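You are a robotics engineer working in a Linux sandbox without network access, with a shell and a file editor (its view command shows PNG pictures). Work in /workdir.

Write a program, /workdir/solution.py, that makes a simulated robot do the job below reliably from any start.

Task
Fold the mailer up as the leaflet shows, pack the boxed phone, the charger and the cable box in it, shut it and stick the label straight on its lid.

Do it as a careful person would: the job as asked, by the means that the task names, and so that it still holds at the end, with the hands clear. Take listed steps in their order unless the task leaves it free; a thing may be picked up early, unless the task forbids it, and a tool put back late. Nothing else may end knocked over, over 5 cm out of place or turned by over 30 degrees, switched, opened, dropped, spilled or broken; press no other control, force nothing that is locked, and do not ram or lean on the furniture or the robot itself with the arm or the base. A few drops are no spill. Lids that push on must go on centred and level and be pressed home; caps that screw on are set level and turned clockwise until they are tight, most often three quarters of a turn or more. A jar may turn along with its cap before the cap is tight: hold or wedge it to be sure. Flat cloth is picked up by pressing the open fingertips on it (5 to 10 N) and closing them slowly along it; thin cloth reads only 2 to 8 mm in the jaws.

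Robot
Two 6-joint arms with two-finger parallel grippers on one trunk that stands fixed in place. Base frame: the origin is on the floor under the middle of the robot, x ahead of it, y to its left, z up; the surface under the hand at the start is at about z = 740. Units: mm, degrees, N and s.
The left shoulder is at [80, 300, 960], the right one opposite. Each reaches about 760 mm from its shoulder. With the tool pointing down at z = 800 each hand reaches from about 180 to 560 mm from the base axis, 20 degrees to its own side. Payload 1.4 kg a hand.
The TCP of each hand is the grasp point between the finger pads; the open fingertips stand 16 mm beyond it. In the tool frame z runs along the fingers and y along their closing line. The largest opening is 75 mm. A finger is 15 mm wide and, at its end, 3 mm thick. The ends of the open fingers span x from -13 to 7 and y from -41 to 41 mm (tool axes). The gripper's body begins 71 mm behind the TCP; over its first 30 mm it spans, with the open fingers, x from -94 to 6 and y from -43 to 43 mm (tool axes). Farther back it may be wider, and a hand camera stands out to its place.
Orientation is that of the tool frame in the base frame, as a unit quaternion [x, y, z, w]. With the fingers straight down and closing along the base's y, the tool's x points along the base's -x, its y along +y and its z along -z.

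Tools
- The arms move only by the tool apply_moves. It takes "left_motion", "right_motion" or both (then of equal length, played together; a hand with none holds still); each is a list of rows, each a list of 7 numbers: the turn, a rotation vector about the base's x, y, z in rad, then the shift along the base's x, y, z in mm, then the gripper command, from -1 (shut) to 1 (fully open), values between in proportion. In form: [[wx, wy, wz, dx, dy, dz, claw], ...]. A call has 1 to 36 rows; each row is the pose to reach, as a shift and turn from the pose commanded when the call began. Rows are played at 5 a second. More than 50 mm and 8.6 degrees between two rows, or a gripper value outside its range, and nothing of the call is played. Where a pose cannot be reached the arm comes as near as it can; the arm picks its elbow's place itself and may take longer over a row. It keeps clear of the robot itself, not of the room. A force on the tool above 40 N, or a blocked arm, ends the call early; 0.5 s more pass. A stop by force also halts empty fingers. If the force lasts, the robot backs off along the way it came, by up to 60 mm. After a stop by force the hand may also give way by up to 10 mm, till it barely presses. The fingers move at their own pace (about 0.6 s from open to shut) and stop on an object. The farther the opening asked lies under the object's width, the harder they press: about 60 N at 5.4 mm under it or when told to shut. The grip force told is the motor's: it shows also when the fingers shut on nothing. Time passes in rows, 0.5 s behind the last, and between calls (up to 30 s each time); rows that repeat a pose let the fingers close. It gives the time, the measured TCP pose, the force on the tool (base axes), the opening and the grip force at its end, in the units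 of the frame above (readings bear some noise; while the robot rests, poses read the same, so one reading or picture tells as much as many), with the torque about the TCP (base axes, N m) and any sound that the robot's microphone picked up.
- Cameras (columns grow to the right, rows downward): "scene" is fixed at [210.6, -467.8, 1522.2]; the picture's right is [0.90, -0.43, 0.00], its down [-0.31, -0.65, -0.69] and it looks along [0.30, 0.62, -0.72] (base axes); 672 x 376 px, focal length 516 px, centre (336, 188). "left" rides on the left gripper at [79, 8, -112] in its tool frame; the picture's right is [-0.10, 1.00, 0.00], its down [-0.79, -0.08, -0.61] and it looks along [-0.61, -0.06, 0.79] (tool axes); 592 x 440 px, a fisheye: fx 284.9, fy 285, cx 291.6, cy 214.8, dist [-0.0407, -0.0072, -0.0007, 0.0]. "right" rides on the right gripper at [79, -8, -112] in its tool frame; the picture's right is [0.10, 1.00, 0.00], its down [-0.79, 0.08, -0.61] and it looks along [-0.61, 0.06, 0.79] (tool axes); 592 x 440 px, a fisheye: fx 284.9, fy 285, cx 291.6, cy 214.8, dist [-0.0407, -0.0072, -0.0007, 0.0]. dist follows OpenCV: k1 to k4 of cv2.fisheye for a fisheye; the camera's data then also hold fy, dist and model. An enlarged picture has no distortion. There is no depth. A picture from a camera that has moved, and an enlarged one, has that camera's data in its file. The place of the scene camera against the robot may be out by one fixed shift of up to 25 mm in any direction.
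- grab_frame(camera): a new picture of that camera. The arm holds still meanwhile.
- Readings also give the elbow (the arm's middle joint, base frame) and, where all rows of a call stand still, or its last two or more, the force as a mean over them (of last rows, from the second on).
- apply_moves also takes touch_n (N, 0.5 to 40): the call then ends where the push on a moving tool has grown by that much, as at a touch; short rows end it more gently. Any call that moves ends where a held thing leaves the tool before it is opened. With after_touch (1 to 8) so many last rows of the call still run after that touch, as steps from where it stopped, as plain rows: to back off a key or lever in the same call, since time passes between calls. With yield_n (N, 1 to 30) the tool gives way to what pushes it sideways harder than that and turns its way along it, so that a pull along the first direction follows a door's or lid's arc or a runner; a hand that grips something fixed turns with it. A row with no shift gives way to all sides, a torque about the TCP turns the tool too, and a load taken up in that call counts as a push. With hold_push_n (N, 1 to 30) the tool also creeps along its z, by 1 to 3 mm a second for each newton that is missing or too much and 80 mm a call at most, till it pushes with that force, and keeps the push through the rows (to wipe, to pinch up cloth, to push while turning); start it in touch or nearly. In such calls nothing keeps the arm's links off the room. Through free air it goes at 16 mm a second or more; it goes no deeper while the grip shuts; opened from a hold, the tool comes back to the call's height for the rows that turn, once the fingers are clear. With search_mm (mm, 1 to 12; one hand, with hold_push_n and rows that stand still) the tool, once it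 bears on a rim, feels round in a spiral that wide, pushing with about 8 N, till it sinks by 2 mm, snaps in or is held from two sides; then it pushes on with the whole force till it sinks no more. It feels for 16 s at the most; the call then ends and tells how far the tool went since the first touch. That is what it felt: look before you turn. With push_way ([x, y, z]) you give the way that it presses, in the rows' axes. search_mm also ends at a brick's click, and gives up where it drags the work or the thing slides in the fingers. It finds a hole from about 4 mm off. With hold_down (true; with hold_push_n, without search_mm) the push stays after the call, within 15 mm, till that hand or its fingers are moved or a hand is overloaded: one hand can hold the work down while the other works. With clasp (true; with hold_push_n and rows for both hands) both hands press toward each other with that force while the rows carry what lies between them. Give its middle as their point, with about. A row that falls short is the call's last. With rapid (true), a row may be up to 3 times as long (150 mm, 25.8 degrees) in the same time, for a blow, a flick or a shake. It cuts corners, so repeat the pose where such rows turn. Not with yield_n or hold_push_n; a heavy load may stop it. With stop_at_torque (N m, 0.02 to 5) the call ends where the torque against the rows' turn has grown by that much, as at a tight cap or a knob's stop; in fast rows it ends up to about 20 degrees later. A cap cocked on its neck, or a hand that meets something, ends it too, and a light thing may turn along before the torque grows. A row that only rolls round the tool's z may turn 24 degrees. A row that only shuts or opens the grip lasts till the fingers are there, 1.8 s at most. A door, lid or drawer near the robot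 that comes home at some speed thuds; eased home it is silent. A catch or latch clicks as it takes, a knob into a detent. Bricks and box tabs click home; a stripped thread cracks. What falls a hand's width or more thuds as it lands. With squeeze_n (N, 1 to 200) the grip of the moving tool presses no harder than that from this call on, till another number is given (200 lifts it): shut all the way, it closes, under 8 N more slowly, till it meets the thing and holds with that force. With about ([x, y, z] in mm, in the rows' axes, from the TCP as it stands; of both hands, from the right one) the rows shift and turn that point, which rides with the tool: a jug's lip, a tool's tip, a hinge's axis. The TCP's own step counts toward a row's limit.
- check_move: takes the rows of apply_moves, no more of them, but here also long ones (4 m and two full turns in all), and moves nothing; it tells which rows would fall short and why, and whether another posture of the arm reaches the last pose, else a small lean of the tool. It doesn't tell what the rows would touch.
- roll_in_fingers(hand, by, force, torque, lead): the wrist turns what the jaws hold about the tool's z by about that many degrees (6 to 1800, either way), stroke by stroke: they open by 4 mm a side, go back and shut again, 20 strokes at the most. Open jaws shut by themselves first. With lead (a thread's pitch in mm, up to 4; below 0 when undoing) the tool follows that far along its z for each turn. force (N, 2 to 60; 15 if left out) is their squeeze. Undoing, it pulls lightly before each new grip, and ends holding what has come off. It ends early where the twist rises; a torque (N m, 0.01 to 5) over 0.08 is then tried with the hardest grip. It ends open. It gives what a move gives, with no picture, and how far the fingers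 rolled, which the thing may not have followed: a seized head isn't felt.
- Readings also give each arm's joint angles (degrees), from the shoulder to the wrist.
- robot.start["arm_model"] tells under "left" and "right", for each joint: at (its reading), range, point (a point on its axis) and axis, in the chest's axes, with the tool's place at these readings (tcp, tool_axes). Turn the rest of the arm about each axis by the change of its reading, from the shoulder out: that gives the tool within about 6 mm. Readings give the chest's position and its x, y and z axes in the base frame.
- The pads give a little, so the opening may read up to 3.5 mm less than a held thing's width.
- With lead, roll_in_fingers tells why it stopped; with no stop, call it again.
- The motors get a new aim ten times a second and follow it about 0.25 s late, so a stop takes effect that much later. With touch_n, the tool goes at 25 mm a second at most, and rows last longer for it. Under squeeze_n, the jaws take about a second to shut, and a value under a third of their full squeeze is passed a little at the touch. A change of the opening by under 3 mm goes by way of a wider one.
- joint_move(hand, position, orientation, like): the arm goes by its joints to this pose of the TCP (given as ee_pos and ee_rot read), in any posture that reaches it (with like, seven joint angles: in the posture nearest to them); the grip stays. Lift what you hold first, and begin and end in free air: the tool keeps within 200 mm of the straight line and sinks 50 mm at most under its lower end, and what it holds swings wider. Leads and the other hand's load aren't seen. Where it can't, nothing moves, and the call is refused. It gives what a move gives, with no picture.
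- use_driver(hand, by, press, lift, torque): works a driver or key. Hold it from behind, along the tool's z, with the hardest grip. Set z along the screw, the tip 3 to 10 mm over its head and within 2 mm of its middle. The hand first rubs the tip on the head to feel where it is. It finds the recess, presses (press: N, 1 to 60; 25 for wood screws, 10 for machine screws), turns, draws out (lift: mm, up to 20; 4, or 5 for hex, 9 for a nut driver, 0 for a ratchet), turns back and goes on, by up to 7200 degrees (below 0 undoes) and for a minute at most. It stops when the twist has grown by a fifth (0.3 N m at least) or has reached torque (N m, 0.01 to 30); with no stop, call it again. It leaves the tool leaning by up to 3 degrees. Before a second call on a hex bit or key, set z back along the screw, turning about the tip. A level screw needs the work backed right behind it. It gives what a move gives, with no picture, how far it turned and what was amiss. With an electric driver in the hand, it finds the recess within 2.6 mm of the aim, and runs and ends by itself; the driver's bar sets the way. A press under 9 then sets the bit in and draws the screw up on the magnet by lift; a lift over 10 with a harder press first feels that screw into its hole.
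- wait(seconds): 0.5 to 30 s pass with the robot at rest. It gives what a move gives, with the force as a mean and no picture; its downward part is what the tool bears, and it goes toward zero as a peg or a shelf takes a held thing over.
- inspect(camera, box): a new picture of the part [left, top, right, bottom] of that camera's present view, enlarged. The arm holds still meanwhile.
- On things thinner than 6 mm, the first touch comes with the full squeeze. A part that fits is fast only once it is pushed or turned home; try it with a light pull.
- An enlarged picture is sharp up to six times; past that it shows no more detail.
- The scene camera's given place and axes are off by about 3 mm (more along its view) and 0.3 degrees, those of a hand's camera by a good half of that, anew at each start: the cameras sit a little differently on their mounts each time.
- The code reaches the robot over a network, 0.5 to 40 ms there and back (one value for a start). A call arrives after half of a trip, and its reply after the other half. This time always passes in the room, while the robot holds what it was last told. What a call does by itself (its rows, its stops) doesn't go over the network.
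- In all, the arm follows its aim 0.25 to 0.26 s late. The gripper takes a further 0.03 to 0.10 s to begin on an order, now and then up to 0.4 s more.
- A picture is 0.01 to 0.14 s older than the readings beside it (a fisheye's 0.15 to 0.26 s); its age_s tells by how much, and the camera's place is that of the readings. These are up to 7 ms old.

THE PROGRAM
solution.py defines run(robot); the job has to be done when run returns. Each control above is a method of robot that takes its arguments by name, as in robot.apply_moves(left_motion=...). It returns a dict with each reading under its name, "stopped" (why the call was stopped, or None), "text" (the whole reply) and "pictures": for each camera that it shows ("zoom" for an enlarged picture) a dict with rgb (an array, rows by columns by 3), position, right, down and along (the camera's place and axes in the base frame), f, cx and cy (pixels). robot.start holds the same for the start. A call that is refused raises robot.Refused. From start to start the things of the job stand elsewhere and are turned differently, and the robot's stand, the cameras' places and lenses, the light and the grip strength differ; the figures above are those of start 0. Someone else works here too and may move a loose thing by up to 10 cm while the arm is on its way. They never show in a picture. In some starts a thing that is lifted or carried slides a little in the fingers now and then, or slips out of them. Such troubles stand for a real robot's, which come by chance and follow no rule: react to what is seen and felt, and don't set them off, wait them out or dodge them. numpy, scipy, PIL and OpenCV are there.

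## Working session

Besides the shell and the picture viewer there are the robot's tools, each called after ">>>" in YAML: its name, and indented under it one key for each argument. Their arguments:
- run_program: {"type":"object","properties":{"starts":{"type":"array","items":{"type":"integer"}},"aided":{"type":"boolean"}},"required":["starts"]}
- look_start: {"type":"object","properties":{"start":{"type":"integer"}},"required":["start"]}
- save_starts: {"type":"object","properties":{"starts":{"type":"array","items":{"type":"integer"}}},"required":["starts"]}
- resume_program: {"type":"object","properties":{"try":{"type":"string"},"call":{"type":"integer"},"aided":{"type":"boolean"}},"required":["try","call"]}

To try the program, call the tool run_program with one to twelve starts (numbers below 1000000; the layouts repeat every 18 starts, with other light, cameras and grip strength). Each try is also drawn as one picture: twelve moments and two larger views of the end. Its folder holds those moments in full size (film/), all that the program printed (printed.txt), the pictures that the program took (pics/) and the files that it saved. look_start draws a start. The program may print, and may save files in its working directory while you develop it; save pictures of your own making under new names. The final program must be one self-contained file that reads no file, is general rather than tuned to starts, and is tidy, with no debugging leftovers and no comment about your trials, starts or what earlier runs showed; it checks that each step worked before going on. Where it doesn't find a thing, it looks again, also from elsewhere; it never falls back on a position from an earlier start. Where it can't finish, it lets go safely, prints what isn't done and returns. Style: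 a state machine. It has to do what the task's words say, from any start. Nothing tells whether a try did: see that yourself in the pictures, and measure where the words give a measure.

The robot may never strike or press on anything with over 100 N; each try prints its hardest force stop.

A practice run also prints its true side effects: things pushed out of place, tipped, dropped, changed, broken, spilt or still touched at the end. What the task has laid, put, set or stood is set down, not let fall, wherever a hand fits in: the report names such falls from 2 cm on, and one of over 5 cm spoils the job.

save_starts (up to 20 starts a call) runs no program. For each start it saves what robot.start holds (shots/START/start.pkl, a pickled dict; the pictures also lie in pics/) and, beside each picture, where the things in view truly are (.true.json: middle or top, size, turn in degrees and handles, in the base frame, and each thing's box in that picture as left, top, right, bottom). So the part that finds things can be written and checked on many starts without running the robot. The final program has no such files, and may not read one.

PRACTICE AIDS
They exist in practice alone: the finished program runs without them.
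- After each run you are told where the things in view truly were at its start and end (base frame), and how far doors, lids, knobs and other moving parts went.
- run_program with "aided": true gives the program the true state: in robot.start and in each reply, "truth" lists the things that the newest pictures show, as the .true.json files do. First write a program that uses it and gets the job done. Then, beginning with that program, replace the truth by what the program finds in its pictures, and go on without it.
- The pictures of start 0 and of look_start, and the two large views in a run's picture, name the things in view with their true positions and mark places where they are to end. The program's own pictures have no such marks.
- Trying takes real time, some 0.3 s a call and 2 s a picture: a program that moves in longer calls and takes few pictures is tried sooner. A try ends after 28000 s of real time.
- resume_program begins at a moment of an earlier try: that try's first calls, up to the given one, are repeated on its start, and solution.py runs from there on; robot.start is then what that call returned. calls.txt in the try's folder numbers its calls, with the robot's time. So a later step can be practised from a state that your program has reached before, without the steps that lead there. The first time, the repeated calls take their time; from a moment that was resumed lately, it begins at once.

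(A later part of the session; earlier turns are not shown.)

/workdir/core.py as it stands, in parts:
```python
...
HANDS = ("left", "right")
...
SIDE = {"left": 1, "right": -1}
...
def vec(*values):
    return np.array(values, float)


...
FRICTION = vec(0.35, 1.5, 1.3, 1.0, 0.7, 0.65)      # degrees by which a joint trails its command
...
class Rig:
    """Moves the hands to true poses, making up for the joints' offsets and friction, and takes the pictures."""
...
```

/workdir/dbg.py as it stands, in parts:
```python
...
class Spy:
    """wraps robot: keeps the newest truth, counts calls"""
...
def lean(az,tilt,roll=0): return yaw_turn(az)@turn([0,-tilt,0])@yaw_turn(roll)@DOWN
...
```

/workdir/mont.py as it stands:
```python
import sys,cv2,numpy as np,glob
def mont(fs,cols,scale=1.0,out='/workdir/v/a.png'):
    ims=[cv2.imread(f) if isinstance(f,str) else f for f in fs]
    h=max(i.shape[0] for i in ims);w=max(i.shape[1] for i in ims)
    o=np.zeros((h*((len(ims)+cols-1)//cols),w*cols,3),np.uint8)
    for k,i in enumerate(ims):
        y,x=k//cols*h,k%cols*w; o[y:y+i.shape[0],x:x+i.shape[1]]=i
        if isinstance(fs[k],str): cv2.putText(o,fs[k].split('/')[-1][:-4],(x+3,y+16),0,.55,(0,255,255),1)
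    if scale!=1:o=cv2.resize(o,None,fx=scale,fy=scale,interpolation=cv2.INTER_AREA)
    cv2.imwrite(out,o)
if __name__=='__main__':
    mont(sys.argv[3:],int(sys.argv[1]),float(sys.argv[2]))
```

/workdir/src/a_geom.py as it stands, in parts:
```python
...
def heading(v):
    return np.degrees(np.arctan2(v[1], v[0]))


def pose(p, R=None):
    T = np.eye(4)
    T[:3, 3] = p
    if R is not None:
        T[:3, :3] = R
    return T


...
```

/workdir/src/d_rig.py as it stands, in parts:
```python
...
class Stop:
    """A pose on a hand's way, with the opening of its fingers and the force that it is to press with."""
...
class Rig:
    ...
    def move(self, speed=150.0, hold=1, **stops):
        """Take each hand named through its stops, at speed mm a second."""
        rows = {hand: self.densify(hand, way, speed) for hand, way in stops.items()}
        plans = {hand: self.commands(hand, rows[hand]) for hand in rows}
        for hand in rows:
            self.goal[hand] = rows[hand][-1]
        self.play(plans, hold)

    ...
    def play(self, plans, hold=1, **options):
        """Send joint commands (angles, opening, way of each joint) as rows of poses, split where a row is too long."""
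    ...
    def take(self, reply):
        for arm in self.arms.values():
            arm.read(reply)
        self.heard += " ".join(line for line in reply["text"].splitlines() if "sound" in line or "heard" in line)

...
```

```bash
cd /workdir; cat src/c_world.py src/d_rig.py
```

```text
# ---------------------------------------------------------------- what the pictures tell

class View:
    """A picture with the maps that edges are looked for in."""

    def __init__(self, camera, pic, hands, q=None, way=None):
        self.camera, self.raw, self.q, self.way = camera, pic, q, way
        self.hands = hands
        self.rest = np.zeros(6)
        self.colour = cv2.GaussianBlur(pic["rgb"].astype(np.float32), (0, 0), 0.7)
        r, g, b = self.colour.transpose(2, 0, 1)
        total = r + g + b + 25
        hue = (g - b) / np.maximum(r - b, 4)
        card = (np.clip(((r - b) / total - 0.03) / 0.05, 0, 1) * np.clip((hue - 0.4) / 0.08, 0, 1)
                * np.clip((0.95 - hue) / 0.1, 0, 1) * np.clip((total - 110) / 40, 0, 1))
        warmth = (r - b) / 110 / np.sqrt(np.maximum(cv2.blur(total, (9, 9)), 100) / 400)
        self.maps = np.dstack([np.sqrt(total / 400), warmth, card, self.unmasked()]).astype(np.float32)

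    def unmasked(self):
        pic = self.raw
        mask = np.zeros(pic["rgb"].shape[:2], np.uint8)
        for T, opening in self.hands:
            for hull in gripper_hulls(opening):
                P = apply(T, hull)
                P = np.concatenate([p + (P - p) * f for p in P for f in (0.25, 0.5, 1)])
                P = P[(P - pic["position"]) @ pic["along"] > 5]
                if len(P) > 3:
                    cv2.fillConvexPoly(mask, cv2.convexHull(np.clip(project(P, pic), -3000, 3000).astype(np.int32)), 1)
        free = 1 - cv2.dilate(mask, np.ones((7, 7), np.uint8))
        free[:2] = free[-2:] = free[:, :2] = free[:, -2:] = 0
        if "dist" in pic:
            y, x = np.mgrid[:free.shape[0], :free.shape[1]]
            free[np.hypot(x - pic["cx"], y - pic["cy"]) > 0.98 * pic["f"]] = 0
        return free

    def sample(self, px):
        grid = px.astype(np.float32).reshape(-1, px.shape[-2], 2)
        return cv2.remap(self.maps, grid[..., 0], grid[..., 1], cv2.INTER_LINEAR).reshape(*px.shape[:-1], 4)

    def edge_strength(self, pic, Q, X, kind, reach):
        """Across each edge point: offsets in pixels, the strength of an edge there, usable or not, pixels per mm."""
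        p = project(Q, pic)
        n = 2 * (project(Q + 0.5 * X, pic) - p)
        scale = np.linalg.norm(n, axis=1) + 1e-9
        t = np.arange(-reach - 4, reach + 4.01, 0.5)
        m = self.sample(p[:, None] + (n / scale[:, None])[:, None] * t[None, :, None])
        count = len(t) - 16

        def at(d, channel):
            return m[:, 8 + d:8 + d + count, channel]
        light, warm, beyond = at(-2, 0) - at(2, 0), at(-2, 1) - at(2, 1), at(8, 2)
        free = np.minimum(np.minimum(at(-6, 3), at(6, 3)), at(0, 3)) > 0.99
        outline = (np.maximum(warm, 0) + 0.5 * np.maximum(light, 0) + 0.3 * np.maximum(-light, 0) * (1 - beyond)) * (1 - 0.6 * beyond)
        strength = np.where(kind[:, None] == AGAINST_ROOM, outline, 1.5 * np.hypot(light, 0.5 * warm))
        return t[8:8 + count], strength * (0.1 + 0.9 * at(-6, 2)) * free, free[:, count // 2], scale


class World:
    """Kalman filter over the arms' joint offsets, the cameras' mounts, the mailer's place and its hinge angles."""

    OFFSET = {"left": slice(0, 6), "right": slice(12, 18)}
    MOUNT = {"left": slice(6, 12), "right": slice(18, 24), "scene": slice(24, 30)}
    MAILER = slice(30, 34)                                  # yaw, x, y, height of the table
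    HINGE = {name: 34 + k for k, name in enumerate(HINGES)}
    SIZE = 34 + len(HINGES)
    HAND_SCATTER = vec(0.22, 0.22, 0.22, 0.8, 0.8, 0.8)     # of a hand about its calibrated pose

    def __init__(self, arms):
        self.arms = arms
        self.x = np.zeros(self.SIZE)
        self.x[33] = 740.0
        arm = [0.8, 0.8, 1.2, 2.5, 2.5, 2.5, 0.2, 0.2, 0.2, 0.8, 0.8, 0.8]
        self.P = np.diag(vec(*arm, *arm, 0.3, 0.3, 0.3, 14, 14, 14, 5, 20, 20, 1, *[0.05] * len(HINGES)) ** 2)

    @property
    def table(self):
        return self.x[33]

    @property
    def mailer(self):
        return pose(self.x[31:34] + HALF_CARD * UP, yaw_turn(self.x[30]))

    @property
    def angles(self):
        return {name: self.x[k] for name, k in self.HINGE.items()}

    def frames(self, **changed):
        return panel_frames(self.mailer, {**self.angles, **changed})

    def doubt(self, name):
        return np.sqrt(self.P[self.HINGE[name], self.HINGE[name]])

    def reset(self, k, value, sigma):
        self.x[k] = value
        self.P[k, :] = self.P[:, k] = 0
        self.P[k, k] = sigma ** 2

    def expect(self, name, angle, sigma):
        self.reset(self.HINGE[name], angle, sigma)

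    def loosen(self, turn_sigma, shift_sigma):
        """The mailer may have moved by about this much."""
        self.P[[30, 31, 32], [30, 31, 32]] += vec(turn_sigma, shift_sigma, shift_sigma) ** 2

    def true_joints(self, hand, q, way):
        return q + self.x[self.OFFSET[hand]] - LASH * way

    def tool(self, hand):
        arm = self.arms[hand]
        return self.correction(hand, arm.q, arm.way) @ arm.reading

    def correction(self, hand, q, way):
        arm = self.arms[hand]
        return arm.forward(self.true_joints(hand, q, way)) @ inverse(arm.forward(q))

    def placed(self, view):
        """The picture with its camera's best known place, the point it turns about, and how the state moves it."""
        J = np.zeros((6, self.SIZE))
        mount = self.MOUNT[view.camera]
        if view.camera == "scene":
            J[:, mount] = np.eye(6)
            return moved(view.raw, twist(self.x[mount], view.raw["position"])), view.raw["position"], J
        arm, q = self.arms[view.camera], self.true_joints(view.camera, view.q, view.way)
        T = arm.forward(q)
        R, centre = T[:3, :3], T[:3, 3]
        pic = moved(view.raw, T @ inverse(arm.forward(view.q)))
        J[:, self.OFFSET[view.camera]] = arm.jacobian(q, centre)
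        J[:3, mount.start:mount.start + 3] = J[3:, mount.start + 3:mount.stop] = R
        J[3:, mount.start:mount.start + 3] = np.radians(cross(R.T, centre - pic["position"])).T
        return moved(pic, twist(J[:, mount] @ self.x[mount] + view.rest, centre)), centre, J

    def pic(self, view):
        return self.placed(view)[0]

    def support(self, views, frames, panels=None, reach=1.5):
        """How well the pictures show the edges of these panels: above 0 for each point with an edge, below without."""
        total = 0.0
        for view in views:
            pic = self.pic(view)
            _, Q, X, kind = visible_edges(frames, pic["position"], panels)
            if len(Q):
                _, strength, free, _ = view.edge_strength(pic, Q, X, kind, reach)
                full = np.where(kind == AGAINST_ROOM, 0.3, 0.15)
                total += ((np.minimum(strength.max(1) / full, 1) - 0.35) * np.where(kind == AGAINST_ROOM, 1, 0.6) * free).sum()
        return total

    def scan(self, views, name, low, high, step=3.0, panels=None):
        """Set a hinge to the angle within low..high that the pictures support best."""
        tried = np.arange(low, high + 0.1, step)
        panels = PANELS[name]["carries"] if panels is None else panels
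        scores = [self.support(views, self.frames(**{name: a}), panels, 2.0) for a in tried]
        best = int(np.argmax(scores))
        if scores[best] > 1.5:
            self.expect(name, tried[best], 2 * step)
        return scores[best]

    def aim(self, view, span):
        """Turn a picture's camera by up to span degrees so that the mailer's outline comes to lie on the card's."""
        pic, centre, _ = self.placed(view)
        _, Q, X, kind = visible_edges(self.frames(), pic["position"])
        Q, X = Q[kind == AGAINST_ROOM][::2], X[kind == AGAINST_ROOM][::2]
        if len(Q) < 10:
            return
        for step, extent in ((1.0, span), (0.4, 1.0)):
            pic = self.pic(view)
            grid = np.arange(-extent, extent + 0.01, step)
            tried = np.array([pic["right"] * a + pic["down"] * b + pic["along"] * c
                              for a in grid for b in grid for c in (-extent / 2, 0, extent / 2)])
            width = np.linalg.norm(Q - pic["position"], axis=1)[:, None] * np.radians(step) * 1.2
            turns = Rotation.from_rotvec(-np.radians(tried)).as_matrix()
            P = np.einsum("kij,nj->kni", turns, np.concatenate([Q - X * width, Q + X * width]) - centre) + centre
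            m = view.sample(project(P.reshape(-1, 3), pic).reshape(len(tried), -1, 2))
            within, beyond = m[:, :len(Q)], m[:, len(Q):]
            score = ((within[..., 2] - beyond[..., 2]) * within[..., 3] * beyond[..., 3]).sum(1)
            view.rest[:3] += tried[np.argmax(score - 0.02 * len(Q) * (np.linalg.norm(tried, axis=1) / span) ** 2)]

    def edge_equations(self, views, reach):
        """For each usable edge point: how the unknowns move it, its offset from the edge found, its weight, its panel."""
        frames, parts = self.frames(), []
        for i, view in enumerate(views):
            pic, centre, by_state = self.placed(view)
            panel, Q, X, kind = visible_edges(frames, pic["position"])
            if not len(Q):
                continue
            t, strength, free, scale = view.edge_strength(pic, Q, X, kind, reach)
            peak = np.zeros(strength.shape, bool)
            peak[:, 1:-1] = (strength[:, 1:-1] >= strength[:, :-2]) & (strength[:, 1:-1] > strength[:, 2:])
            score = np.minimum(strength, 0.5) * peak * np.exp(-0.72 * (t / reach) ** 2)
            rows, j = np.arange(len(Q)), np.clip(score.argmax(1), 1, len(t) - 2)
            before, at, after = strength[rows, j - 1], strength[rows, j], strength[rows, j + 1]
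            offset = t[j] + 0.25 * np.clip((before - after) / np.minimum(before - 2 * at + after, -1e-6), -1, 1)
            weight = np.clip((score[rows, j] > 0) * (at - 0.03) / 0.15, 0, 1) * np.where(kind == AGAINST_ROOM, 1, 0.35)
            G = X * scale[:, None]
            by_camera = -np.hstack([np.radians(cross(Q - centre, G)), G])
            J = np.zeros((len(Q), self.SIZE + 6 * len(views)))
            J[:, :self.SIZE] = by_camera @ by_state
            J[:, self.SIZE + 6 * i:self.SIZE + 6 * i + 6] = by_camera
            J[:, self.MAILER] = np.column_stack([np.radians(cross(Q - frames["base"][:3, 3], G)[:, 2]), G])
            for name, k in self.HINGE.items():
                carried, F = np.isin(panel, PANELS[name]["carries"]), frames[name]
                swing = cross(F[:3, :3] @ PANELS[name]["axis"], Q[carried] - apply(F, PANELS[name]["hinge"]))
                J[carried, k] = np.radians((swing * G[carried]).sum(1))
            parts.append((J[free], offset[free], weight[free], panel[free]))
        return [np.concatenate(part) for part in zip(*parts)]

    def fit(self, views, reaches=(8, 5, 3, 2, 2), scatter=1.0):
        """Update the state from the mailer's edges in the views. Returns the edge points found and looked for, by panel."""
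        sigma = np.concatenate([self.HAND_SCATTER * (scatter if v.camera != "scene" else 1e-3) for v in views])
        size = self.SIZE + len(sigma)
        prior = np.zeros((size, size))
        prior[:self.SIZE, :self.SIZE] = np.linalg.inv(self.P)
        prior[self.SIZE:, self.SIZE:] = np.diag(sigma ** -2.0)
        mean = np.concatenate([self.x, np.zeros(len(sigma))])
        found = sought = np.zeros(len(NAMES), int)
        A = prior
        for reach in reaches:
            equations = self.edge_equations(views, reach)
            if not equations:
                break
            J, offset, weight, panel = equations
            x = np.concatenate([self.x] + [v.rest for v in views])
            step = np.zeros(size)
            for width in (0.7 * reach, 0.4 * reach, 0.3 * reach, max(0.6, 0.2 * reach)):
                W = weight / (1 + ((offset - J @ step) / width) ** 2) / (1.2 + 0.3 * width) ** 2
                A = J.T @ (J * W[:, None]) + prior
                step = np.linalg.solve(A, J.T @ (W * offset) - prior @ (x - mean))
            x += step
            self.x = x[:self.SIZE]
            for view, rest in zip(views, x[self.SIZE:].reshape(-1, 6)):
                view.rest = rest
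            good = (weight > 0.05) & (np.abs(offset - J @ step) < 1.3)
            found, sought = np.bincount(panel[good], minlength=len(NAMES)), np.bincount(panel, minlength=len(NAMES))
        self.P = np.linalg.inv(A)[:self.SIZE, :self.SIZE]
        self.P = (self.P + self.P.T) / 2
        return found, sought


# ---------------------------------------------------------------- moving and looking

class Trouble(Exception):
    """A step did not go as planned."""


class Stop:
    """A pose on a hand's way, with the opening of its fingers and the force that it is to press with."""

    def __init__(self, T, grip=None, press=(0, 0, 0)):
        self.T, self.grip, self.press = T, grip, vec(*press)


def tip_at(p, R, tip=TIP):
    """Tool pose with orientation R that puts the tool point tip at p."""
    return pose(p - R @ tip, R)


class Rig:
    """Moves the hands to true poses, making up for the joints' offsets and friction, and takes the pictures."""

    def __init__(self, robot):
        self.robot = robot
        self.arms = {hand: Arm(robot.start, hand) for hand in HANDS}
        self.world = World(self.arms)
        self.goal = {hand: None for hand in HANDS}
        self.heard = ""

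    def here(self, hand):
        return self.goal[hand] or Stop(self.world.tool(hand))

    def densify(self, hand, stops, speed):
        """The stops joined by straight lines of the fingertip, in steps of one row."""
        rows, last, grip = [], self.here(hand), self.arms[hand].grip
        for stop in stops:
            A, B = last.T @ pose(TIP), stop.T @ pose(TIP)
            distance, angle = gap(A, B)
            count = max(1, int(np.ceil(max(distance / (speed / 5), angle / 7.0) - 0.05)))
            grip = grip if stop.grip is None else stop.grip
            for f in np.arange(1, count + 1) / count:
                rows.append(Stop(blend(A, B, f) @ pose(-TIP), grip, last.press + (stop.press - last.press) * f))
            last = stop
        return rows

    def commands(self, hand, rows):
        """Joint commands for the rows: ahead of the wanted angles by the friction, and by what the press takes."""
        arm, offset = self.arms[hand], self.world.x[World.OFFSET[hand]]
        way, q, out = arm.way.copy(), self.world.true_joints(hand, arm.q, arm.way), []
        if self.goal[hand] is not None and self.goal[hand].press.any():
            q = arm.solve(self.goal[hand].T, q)
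        turned_at = q.copy()
        for row in rows:
            q = arm.solve(row.T, q)
            if q is None or arm.margin(q - offset) < 0:
                raise Trouble(f"the {hand} arm cannot reach {row.T[:3, 3].round()}")
            moving = np.abs(q - turned_at) > 0.12
            way = np.where(moving, np.sign(q - turned_at), way)
            turned_at = np.where(moving, q, turned_at)
            torque = np.degrees(arm.jacobian(q, apply(row.T, TIP))[3:].T @ row.press) / 1000
            command = q - offset + (FRICTION + LASH) * way + np.degrees(torque / STIFFNESS)
            out.append((np.clip(command, arm.low + 0.3, arm.high - 0.3), row.grip, way))
        return out

    def move(self, speed=150.0, hold=1, **stops):
        """Take each hand named through its stops, at speed mm a second."""
        rows = {hand: self.densify(hand, way, speed) for hand, way in stops.items()}
        plans = {hand: self.commands(hand, rows[hand]) for hand in rows}
        for hand in rows:
            self.goal[hand] = rows[hand][-1]
        self.play(plans, hold)

    def settle(self, hand, tolerance=1.2, tries=4):
        """Creep, joint by joint, until the fingertip is where the last move aimed it. Returns how far off it stays."""
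        arm, goal = self.arms[hand], self.goal[hand].T
        for attempt in range(tries + 1):
            now = self.world.tool(hand)
            error = np.concatenate([turn_of(goal[:3, :3] @ now[:3, :3].T), apply(goal, TIP) - apply(now, TIP)])
            if np.linalg.norm(error[3:]) < tolerance or attempt == tries:
                return np.linalg.norm(error[3:])
            weights = vec(0.5, 0.5, 0.5, 1, 1, 1)
            J = arm.jacobian(arm.q, apply(now, TIP)) * weights[:, None]
            best = None
            for flips in itertools.product((1, -1), repeat=6):
                way = np.where(arm.way == 0, 1, arm.way) * flips
                step, miss = nnls(np.vstack([J * way, 0.3 * np.eye(6)]), np.concatenate([error * weights, np.zeros(6)]))
                cost = miss + 0.5 * FRICTION @ (np.array(flips) < 0)
                if best is None or cost < best[0]:
                    best = cost, step * way
            step = np.where(np.abs(best[1]) > 0.02, best[1], 0)
            way = np.where(step == 0, arm.way, np.sign(step))
            command = np.where(way == arm.way, arm.command, arm.q + 0.85 * FRICTION * way) + step
            self.play({hand: [(command, arm.grip, way)]}, 1)

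    def play(self, plans, hold=1, **options):
        """Send joint commands (angles, opening, way of each joint) as rows of poses, split where a row is too long."""
        length = max(map(len, plans.values())) + hold
        plans = {hand: plan + plan[-1:] * (length - len(plan)) for hand, plan in plans.items()}
        last = {hand: self.arms[hand].command for hand in plans}
        rows = []
        for k in range(length):
            count = 1
            for hand, plan in plans.items():
                distance, angle = gap(self.arms[hand].forward(last[hand]), self.arms[hand].forward(plan[k][0]))
                count = max(count, int(max(distance / 47, angle / 8.1)) + 1)
            for f in np.arange(1, count + 1) / count:
                rows.append({hand: (last[hand] + (plan[k][0] - last[hand]) * f, *plan[k][1:]) for hand, plan in plans.items()})
            last = {hand: plan[k][0] for hand, plan in plans.items()}
        for first in range(0, len(rows), 36):
            self.send(rows[first:first + 36], options)

    def send(self, rows, options):
        motions = {}
        for hand in rows[0]:
            arm = self.arms[hand]
            start = arm.forward(arm.command)
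            motions[hand + "_motion"] = []
            for row in rows:
                T = arm.forward(row[hand][0])
                step = [*np.radians(turn_of(T[:3, :3] @ start[:3, :3].T)), *(T[:3, 3] - start[:3, 3])]
                motions[hand + "_motion"].append([float(x) for x in (*step, np.clip(row[hand][1] / 37.5 - 1, -1, 1))])
        reply = self.robot.apply_moves(**motions, **options)
        self.take(reply)
        for hand, (command, grip, way) in rows[-1].items():
            arm = self.arms[hand]
            arm.command, arm.grip, arm.way = command, grip, way
            if reply["stopped"]:
                arm.command, self.goal[hand] = arm.q.copy(), None
        if reply["stopped"]:
            raise Trouble(f"the move was stopped: {reply['stopped']}")

    def take(self, reply):
        for arm in self.arms.values():
            arm.read(reply)
        self.heard += " ".join(line for line in reply["text"].splitlines() if "sound" in line or "heard" in line)

    def view(self, camera, pic=None):
        pic = pic or self.robot.grab_frame(camera=camera)["pictures"][camera]
        if camera == "scene":
            return View(camera, pic, [(self.world.tool(hand), self.arms[hand].opening) for hand in HANDS])
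        arm, other = self.arms[camera], OTHER[camera]
        hands = [(arm.reading, arm.opening),
                 (arm.reading @ inverse(self.world.tool(camera)) @ self.world.tool(other), self.arms[other].opening)]
        return View(camera, pic, hands, arm.q.copy(), arm.way.copy())
```

View /workdir/start0/pics/000_scene.png

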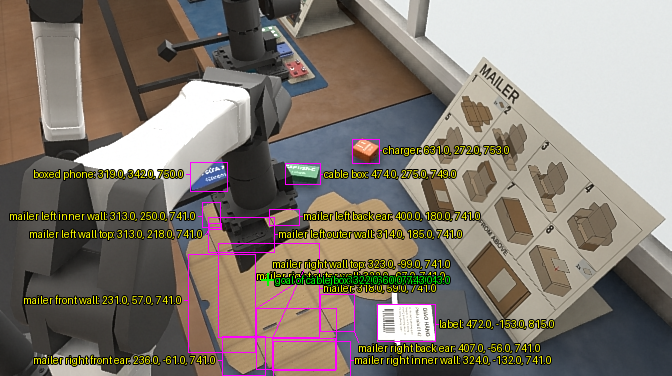

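```bash
cd /workdir; ls runs/002_start0/pics runs/003_start0/pics runs/004_start0/pics runs/008_start10/pics | head -120; ls v; cat runs/008_start10/printed.txt; cat runs/008_start10/calls.txt | cut -c1-200
```

```text
runs/002_start0/pics:
000_left.json
000_left.png
000_right.json
000_right.png
000_scene.json
000_scene.png
001_zoom.json
001_zoom.png
002_zoom.json
002_zoom.png
003_zoom.json
003_zoom.png
004_zoom.json
004_zoom.png
005_zoom.json
005_zoom.png
006_zoom.json
006_zoom.png
008_scene.json
008_scene.png
009_zoom.json
009_zoom.png

runs/003_start0/pics:
000_left.json
000_left.png
000_right.json
000_right.png
000_scene.json
000_scene.png
001_zoom.json
001_zoom.png
002_zoom.json
002_zoom.png
003_zoom.json
003_zoom.png
004_zoom.json
004_zoom.png
005_zoom.json
005_zoom.png
006_zoom.json
006_zoom.png
007_zoom.json
007_zoom.png
008_zoom.json
008_zoom.png
009_zoom.json
009_zoom.png
010_zoom.json
010_zoom.png
011_zoom.json
011_zoom.png
012_zoom.json
012_zoom.png
014_left.json
014_left.png
015_scene.json
015_scene.png
016_zoom.json
016_zoom.png
017_zoom.json
017_zoom.png
018_zoom.json
018_zoom.png
019_zoom.json
019_zoom.png
020_zoom.json
020_zoom.png
022_right.json
022_right.png
023_left.json
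023_left.png
024_scene.json
024_scene.png

runs/004_start0/pics:
000_left.json
000_left.png
000_right.json
000_right.png
000_scene.json
000_scene.png
002_scene.json
002_scene.png
003_zoom.json
003_zoom.png
004_zoom.json
004_zoom.png
005_zoom.json
005_zoom.png
006_zoom.json
006_zoom.png
008_zoom.json
008_zoom.png
009_zoom.json
009_zoom.png
010_left.json
010_left.png
013_zoom.json
013_zoom.png
014_zoom.json
014_zoom.png
015_left.json
015_left.png
017_zoom.json
017_zoom.png
018_zoom.json
018_zoom.png
019_left.json
019_left.png
022_zoom.json
022_zoom.png
023_zoom.json
023_zoom.png
024_left.json
024_left.png
026_zoom.json
026_zoom.png
027_zoom.json
a.png
a0.png
a1.png
b.png
0.8871801627877675 0.22448670176784716
edge 23 {} ([360.0, -2.0, 741.0], -91.0, 0) L [ -8.3 -28.3   1.1] [-3.6  1.5 20. ] R [153.6 -89.2  -0.5] [  3.6 -15.5  15.1]
STOPPED 24 stopped in row 3 (right hand): the force on the tool passed its limit at 40 N (the readings are from after the stop); the commanded pose is now the measured one
TEXT 24 ['stops so far: 1, the hardest at 40 N', 'stopped in row 3 (right hand): the force on the tool passed its limit at 40 N (the readings are from after the stop); the commanded pose is now the measured one']
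Traceback (most recent call last):
  File "solution.py", line 15, in run
    rig.move(speed=30,right=[arc(10,48),arc(20,46)]); snap(rig,'20',('right','scene'))
    ~~~~~~~~^^^^^^^^^^^^^^^^^^^^^^^^^^^^^^^^^^^^^^^^
  File "/workdir/core.py", line 661, in move
    self.play(plans, hold)
    ~~~~~~~~~^^^^^^^^^^^^^
  File "/workdir/core.py", line 700, in play
    self.send(rows[first:first + 36], options)
    ~~~~~~~~~^^^^^^^^^^^^^^^^^^^^^^^^^^^^^^^^^
  File "/workdir/core.py", line 720, in send
    raise Trouble(f"the move was stopped: {reply['stopped']}")
core.Trouble: the move was stopped: stopped in row 3 (right hand): the force on the tool passed its limit at 40 N (the readings are from after the stop); the commanded pose is now the measured one
1 2.5 s apply_moves
2 2.5 s grab_frame
3 2.5 s grab_frame
4 6.2 s apply_moves
5 6.2 s grab_frame
6 6.3 s grab_frame
7 8.5 s apply_moves
8 8.6 s grab_frame
9 8.6 s grab_frame
10 8.7 s grab_frame
11 11.3 s apply_moves
12 12.2 s apply_moves
13 13.2 s apply_moves
14 14.1 s apply_moves
15 15.0 s apply_moves
16 16.0 s apply_moves
17 16.9 s apply_moves
18 16.9 s grab_frame
19 17.0 s grab_frame
20 18.9 s apply_moves
21 20.2 s apply_moves
22 20.2 s grab_frame
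23 20.3 s inspect
24 21.3 s apply_moves
```

```bash
cd /workdir; python mont.py 2 1 runs/003_start0/pics/00{1,2,3,4,5,6,7,8}_zoom.png; ls runs/008_start10/pics runs/008_start10
```

```text
runs/008_start10:
calls.txt
film
film.png
pics
printed.txt
solution.py

runs/008_start10/pics:
012_right.json
012_right.png
013_scene.json
013_scene.png
022_left.json
022_left.png
023_right.json
023_right.png
027_right.json
027_right.png
028_zoom.json
028_zoom.png
```

View /workdir/v/a.png

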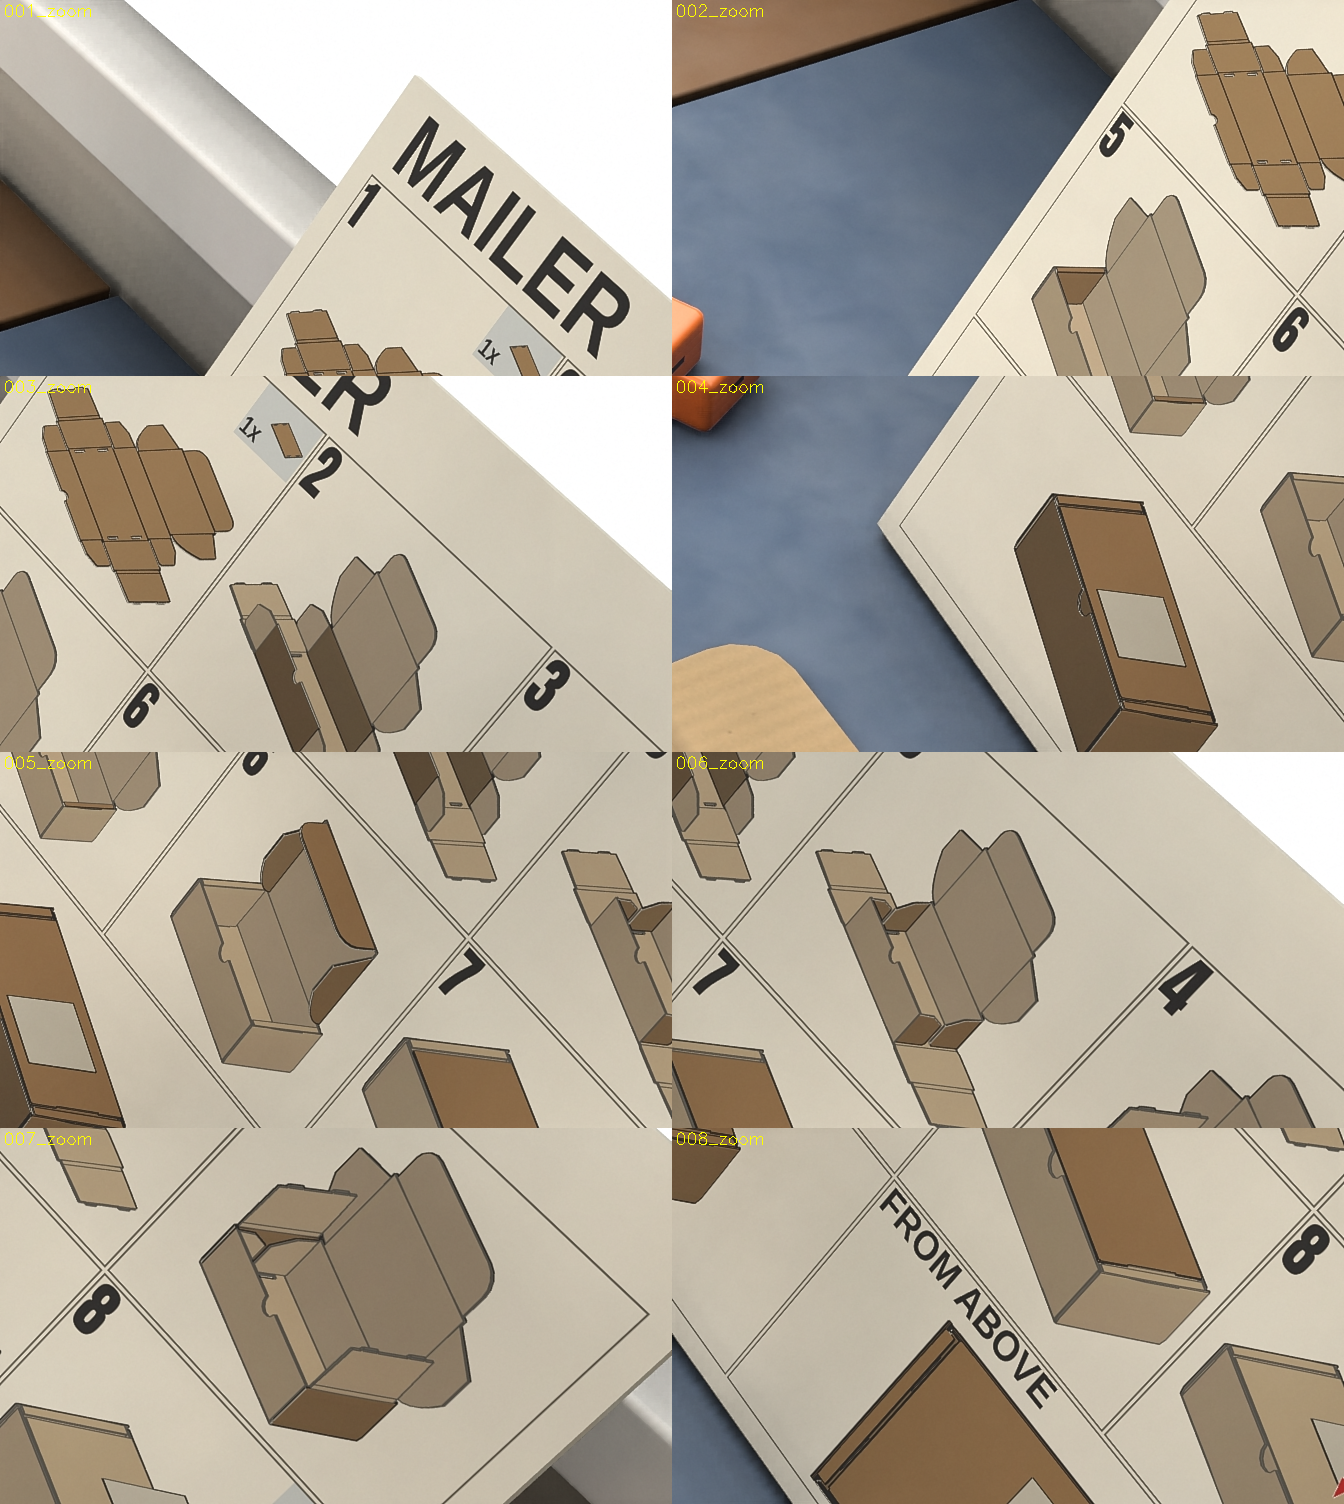

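```bash
cd /workdir; cat > solution.py <<'EOF'
import sys; sys.path.insert(0,'/workdir')
from dbg import *
def run(robot):
    robot=Spy(robot); rig=Rig(robot); rng=np.random.default_rng(1); log=[]
    def rec(tag):
        log.append((tag,{h:(a.command.copy(),a.q.copy(),a.way.copy(),a.force.copy(),robot.last[h+'_torque']) for h,a in rig.arms.items()}))
    def go(d,n=1,tag=''):
        rig.play({h:[(rig.arms[h].command+d[h]*(k+1)/n,0,np.sign(d[h])) for k in range(n)] for h in HANDS},1); rec(tag)
    for (x,y,z,t,r) in ((300,200,880,0,0),(480,250,880,25,40),(620,300,900,45,-40),(350,130,900,35,0)):
        S={}
        for h in HANDS:
            s=SIDE[h]; az=heading(vec(x-60,s*(y-300)))
            S[h]=[Stop(pose(vec(x,s*y,z),lean(az if x!=350 else -s*80,t,s*r)),0)]
        rig.move(**S); rec('move')
        for k in range(2):
            d={h:rng.choice([-1,1],6)*vec(3,5,5,5,5,5) for h in HANDS}
            for h in HANDS: d[h][1]=-abs(d[h][1]) if k else abs(d[h][1]); d[h][2]=-abs(d[h][2]) if not k else abs(d[h][2])
            go({h:d[h]*.6 for h in HANDS},3,'pre')
            go({h:-d[h]*1.2 for h in HANDS},6,'slow')
            go({h:d[h]*1.2 for h in HANDS},1,'fast')
            go({h:-d[h]*1.0 for h in HANDS},2,'mid')
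            if k==0 and x in (300,480):
                for j in range(3): go({h:-np.sign(d[h])*.12 for h in HANDS},1,'creep')
                for j in range(8): go({h:np.sign(d[h])*FRICTION*.35 for h in HANDS},1,'rev')
                robot.wait(seconds=5); rig.take(robot.last); rec('wait')
            else: go({h:d[h]*.4 for h in HANDS},1,'back')
    pickle.dump((log,rig.arms),open('fr.pkl','wb'))
EOF
```

```text
(no output)
```

>>> run_program:
  starts: [10,7,15]
  aided: true

```text
start 10: the program ran to its end; ended at 94 s after 66 calls; force stops 0; side effects: none; picture: runs/009_start10/film.png
truly, at the start (base frame, mm): mailer middle [359.0, -2.0, 741.0], turned -91.0 degrees; boxed phone middle [293.0, 288.0, 750.0], turned -84.0 degrees; mailer inside top [363.0, -2.0, 743.0], turned -91.0 degrees; charger middle [450.0, 286.0, 753.0], turned 91.0 degrees; cable box middle [505.0, 185.0, 749.0], turned 11.0 degrees; label middle [465.0, -295.0, 815.0], turned -103.0 degrees; mailer right outer wall middle [357.0, -128.0, 741.0], turned to -0.0 degrees (shut 90.0, open 0.0); mailer left inner wall middle [363.0, 190.0, 741.0], turned to 0.0 degrees (shut 90.0, open 0.0); mailer right front ear middle [272.0, -118.0, 741.0], turned to -0.0 degrees (shut 90.0, open 0.0); mailer right wall top middle [357.0, -160.0, 741.0], turned to 0.0 degrees (shut 90.0, open 0.0); mailer left wall top middle [362.0, 157.0, 741.0], turned to 0.0 degrees (shut 90.0, open 0.0); mailer front wall middle [273.0, 0.0, 741.0], turned to 0.0 degrees (shut 90.0, open 0.0); mailer right inner wall middle [356.0, -193.0, 741.0], turned to 0.0 degrees (shut 90.0, open 0.0); mailer left outer wall middle [362.0, 124.0, 741.0], turned to -0.0 degrees (shut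 90.0, open 0.0); mailer left front ear middle [276.0, 118.0, 741.0], turned to -0.0 degrees (shut 90.0, open 0.0); mailer right back ear middle [443.0, -121.0, 741.0], turned to 0.0 degrees (shut 90.0, open 0.0)
truly, at the end (base frame, mm): mailer middle [359.0, -2.0, 741.0], turned -91.0 degrees; boxed phone middle [293.0, 288.0, 750.0], turned -84.0 degrees; mailer inside top [363.0, -2.0, 743.0], turned -91.0 degrees; charger middle [450.0, 286.0, 753.0], turned 91.0 degrees; cable box middle [505.0, 185.0, 749.0], turned 11.0 degrees; label middle [465.0, -295.0, 815.0], turned -103.0 degrees; mailer right outer wall middle [357.0, -128.0, 741.0], turned to -0.0 degrees (shut 90.0, open 0.0); mailer right wall top middle [357.0, -160.0, 741.0], turned to 0.0 degrees (shut 90.0, open 0.0); mailer left outer wall middle [362.0, 124.0, 741.0], turned to -0.0 degrees (shut 90.0, open 0.0); mailer left wall top middle [362.0, 157.0, 741.0], turned to 0.0 degrees (shut 90.0, open 0.0); mailer right inner wall middle [356.0, -193.0, 741.0], turned to 0.0 degrees (shut 90.0, open 0.0); mailer left front ear middle [276.0, 118.0, 741.0], turned to -0.0 degrees (shut 90.0, open 0.0); mailer right front ear middle [272.0, -118.0, 741.0], turned to -0.0 degrees (shut 90.0, open 0.0); mailer left inner wall middle [363.0, 190.0, 741.0], turned to 0.0 degrees (shut 90.0, open 0.0); mailer right back ear middle [443.0, -121.0, 741.0], turned to 0.0 degrees (shut 90.0, open 0.0); mailer left back ear middle [447.0, 115.0, 741.0], turned to 0.0 degrees (shut 90.0, open 0.0)
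truly, parts that move: mailer right outer wall turns from 90 (shut) to 0 (open) degrees: -0 at the start, -0 to -0 on the way, -0 at the end; mailer left inner wall turns from 90 (shut) to 0 (open) degrees: 0 at the start, 0 to 0 on the way, 0 at the end; mailer right front ear turns from 90 (shut) to 0 (open) degrees: -0 at the start, -0 to -0 on the way, -0 at the end; mailer right wall top turns from 90 (shut) to 0 (open) degrees: 0 at the start, 0 to 0 on the way, 0 at the end; mailer left wall top turns from 90 (shut) to 0 (open) degrees: 0 at the start, 0 to 0 on the way, 0 at the end; mailer front wall turns from 90 (shut) to 0 (open) degrees: 0 at the start, 0 to 0 on the way, 0 at the end; mailer right inner wall turns from 90 (shut) to 0 (open) degrees: 0 at the start, 0 to 0 on the way, 0 at the end; mailer left outer wall turns from 90 (shut) to 0 (open) degrees: -0 at the start, -0 to -0 on the way, -0 at the end

start 7: the program ran to its end; ended at 93 s after 66 calls; force stops 0; side effects: none; picture: runs/009_start7/film.png
truly, at the start (base frame, mm): mailer middle [420.0, 78.0, 741.0], turned -104.0 degrees; boxed phone middle [340.0, 339.0, 750.0], turned -106.0 degrees; mailer inside top [424.0, 77.0, 743.0], turned -104.0 degrees; charger middle [632.0, 227.0, 753.0], turned 16.0 degrees; cable box middle [687.0, 337.0, 749.0], turned -115.0 degrees; label middle [510.0, -187.0, 815.0], turned -118.0 degrees; mailer right front ear middle [308.0, -15.0, 741.0], turned to -0.0 degrees (shut 90.0, open 0.0); mailer left front ear middle [367.0, 214.0, 741.0], turned to -0.0 degrees (shut 90.0, open 0.0); mailer right wall top middle [381.0, -76.0, 741.0], turned to 0.0 degrees (shut 90.0, open 0.0); mailer right outer wall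 middle [389.0, -44.0, 741.0], turned to -0.0 degrees (shut 90.0, open 0.0); mailer right inner wall middle [373.0, -107.0, 741.0], turned to 0.0 degrees (shut 90.0, open 0.0); mailer front wall middle [336.0, 100.0, 741.0], turned to 0.0 degrees (shut 90.0, open 0.0); mailer left outer wall middle [452.0, 200.0, 741.0], turned to -0.0 degrees (shut 90.0, open 0.0); mailer left wall top middle [460.0, 232.0, 741.0], turned to 0.0 degrees (shut 90.0, open 0.0); mailer left inner wall middle [468.0, 263.0, 741.0], turned to 0.0 degrees (shut 90.0, open 0.0); mailer right back ear middle [474.0, -58.0, 741.0], turned to 0.0 degrees (shut 90.0, open 0.0)
truly, at the end (base frame, mm): mailer middle [420.0, 78.0, 741.0], turned -104.0 degrees; boxed phone middle [340.0, 339.0, 750.0], turned -106.0 degrees; mailer inside top [424.0, 77.0, 743.0], turned -104.0 degrees; charger middle [632.0, 227.0, 753.0], turned 16.0 degrees; cable box middle [687.0, 337.0, 749.0], turned -115.0 degrees; label middle [510.0, -187.0, 815.0], turned -118.0 degrees; mailer right inner wall middle [373.0, -107.0, 741.0], turned to 0.0 degrees (shut 90.0, open 0.0); mailer front wall middle [336.0, 100.0, 741.0], turned to 0.0 degrees (shut 90.0, open 0.0); mailer right wall top middle [381.0, -76.0, 741.0], turned to 0.0 degrees (shut 90.0, open 0.0); mailer left front ear middle [367.0, 214.0, 741.0], turned to -0.0 degrees (shut 90.0, open 0.0); mailer right outer wall middle [389.0, -44.0, 741.0], turned to -0.0 degrees (shut 90.0, open 0.0); mailer right front ear middle [308.0, -15.0, 741.0], turned to -0.0 degrees (shut 90.0, open 0.0); mailer left outer wall middle [452.0, 200.0, 741.0], turned to -0.0 degrees (shut 90.0, open 0.0); mailer right back ear middle [474.0, -58.0, 741.0],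 turned to 0.0 degrees (shut 90.0, open 0.0); mailer left wall top middle [460.0, 232.0, 741.0], turned to 0.0 degrees (shut 90.0, open 0.0); mailer back wall middle [505.0, 56.0, 741.0], turned to -0.0 degrees (shut 90.0, open 0.0)
truly, parts that move: mailer right front ear turns from 90 (shut) to 0 (open) degrees: -0 at the start, -0 to -0 on the way, -0 at the end; mailer left front ear turns from 90 (shut) to 0 (open) degrees: -0 at the start, -0 to -0 on the way, -0 at the end; mailer right wall top turns from 90 (shut) to 0 (open) degrees: 0 at the start, 0 to 0 on the way, 0 at the end; mailer right outer wall turns from 90 (shut) to 0 (open) degrees: -0 at the start, -0 to -0 on the way, -0 at the end; mailer right inner wall turns from 90 (shut) to 0 (open) degrees: 0 at the start, 0 to 0 on the way, 0 at the end; mailer front wall turns from 90 (shut) to 0 (open) degrees: 0 at the start, 0 to 0 on the way, 0 at the end; mailer left outer wall turns from 90 (shut) to 0 (open) degrees: -0 at the start, -0 to -0 on the way, -0 at the end; mailer left wall top turns from 90 (shut) to 0 (open) degrees: 0 at the start, 0 to 0 on the way, 0 at the end

start 15: the program ran to its end; ended at 91 s after 66 calls; force stops 0; side effects: none; picture: runs/009_start15/film.png
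truly, at the start (base frame, mm): mailer middle [368.0, -25.0, 741.0], turned -97.0 degrees; boxed phone middle [305.0, 248.0, 750.0], turned 85.0 degrees; mailer inside top [372.0, -25.0, 743.0], turned -97.0 degrees; charger middle [595.0, 156.0, 753.0], turned 7.0 degrees; cable box middle [524.0, 247.0, 749.0], turned 107.0 degrees; label middle [393.0, -336.0, 815.0], turned -78.0 degrees; mailer right front ear middle [269.0, -132.0, 741.0], turned to -0.0 degrees (shut 90.0, open 0.0); mailer right outer wall middle [353.0, -150.0, 741.0], turned to -0.0 degrees (shut 90.0, open 0.0); mailer front wall middle [282.0, -14.0, 741.0], turned to 0.0 degrees (shut 90.0, open 0.0); mailer right wall top middle [349.0, -182.0, 741.0], turned to 0.0 degrees (shut 90.0, open 0.0); mailer left front ear middle [297.0, 103.0, 741.0], turned to -0.0 degrees (shut 90.0, open 0.0); mailer right inner wall middle [345.0, -214.0, 741.0], turned to 0.0 degrees (shut 90.0, open 0.0); mailer right back ear middle [439.0, -153.0, 741.0], turned to 0.0 degrees (shut 90.0, open 0.0); mailer left wall top middle [387.0, 133.0, 741.0], turned to 0.0 degrees (shut 90.0, open 0.0); mailer back wall middle [455.0, -35.0, 741.0], turned to -0.0 degrees (shut 90.0, open 0.0); mailer left inner wall middle [391.0, 165.0, 741.0], turned to 0.0 degrees (shut 90.0, open 0.0)
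truly, at the end (base frame, mm): mailer middle [368.0, -25.0, 741.0], turned -97.0 degrees; boxed phone middle [305.0, 248.0, 750.0], turned 85.0 degrees; mailer inside top [372.0, -25.0, 743.0], turned -97.0 degrees; charger middle [595.0, 156.0, 753.0], turned 7.0 degrees; cable box middle [524.0, 247.0, 749.0], turned 107.0 degrees; label middle [393.0, -336.0, 815.0], turned -78.0 degrees; mailer right outer wall middle [353.0, -150.0, 741.0], turned to -0.0 degrees (shut 90.0, open 0.0); mailer left front ear middle [297.0, 103.0, 741.0], turned to -0.0 degrees (shut 90.0, open 0.0); mailer right wall top middle [349.0, -182.0, 741.0], turned to 0.0 degrees (shut 90.0, open 0.0); mailer left wall top middle [387.0, 133.0, 741.0], turned to 0.0 degrees (shut 90.0, open 0.0); mailer left outer wall middle [383.0, 100.0, 741.0], turned to -0.0 degrees (shut 90.0, open 0.0); mailer left inner wall middle [391.0, 165.0, 741.0], turned to 0.0 degrees (shut 90.0, open 0.0); mailer right front ear middle [269.0, -132.0, 741.0], turned to -0.0 degrees (shut 90.0, open 0.0); mailer right inner wall middle [345.0, -214.0, 741.0], turned to 0.0 degrees (shut 90.0, open 0.0); mailer right back ear middle [439.0, -153.0, 741.0], turned to 0.0 degrees (shut 90.0, open 0.0); mailer front wall middle [282.0, -14.0, 741.0], turned to 0.0 degrees (shut 90.0, open 0.0)
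truly, parts that move: mailer right front ear turns from 90 (shut) to 0 (open) degrees: -0 at the start, -0 to -0 on the way, -0 at the end; mailer right outer wall turns from 90 (shut) to 0 (open) degrees: -0 at the start, -0 to -0 on the way, -0 at the end; mailer front wall turns from 90 (shut) to 0 (open) degrees: 0 at the start, 0 to 0 on the way, 0 at the end; mailer right wall top turns from 90 (shut) to 0 (open) degrees: 0 at the start, 0 to 0 on the way, 0 at the end; mailer left front ear turns from 90 (shut) to 0 (open) degrees: -0 at the start, -0 to -0 on the way, -0 at the end; mailer right inner wall turns from 90 (shut) to 0 (open) degrees: 0 at the start, 0 to 0 on the way, 0 at the end; mailer right back ear turns from 90 (shut) to 0 (open) degrees: 0 at the start, 0 to 0 on the way, 0 at the end; mailer left wall top turns from 90 (shut) to 0 (open) degrees: 0 at the start, 0 to 0 on the way, 0 at the end
```

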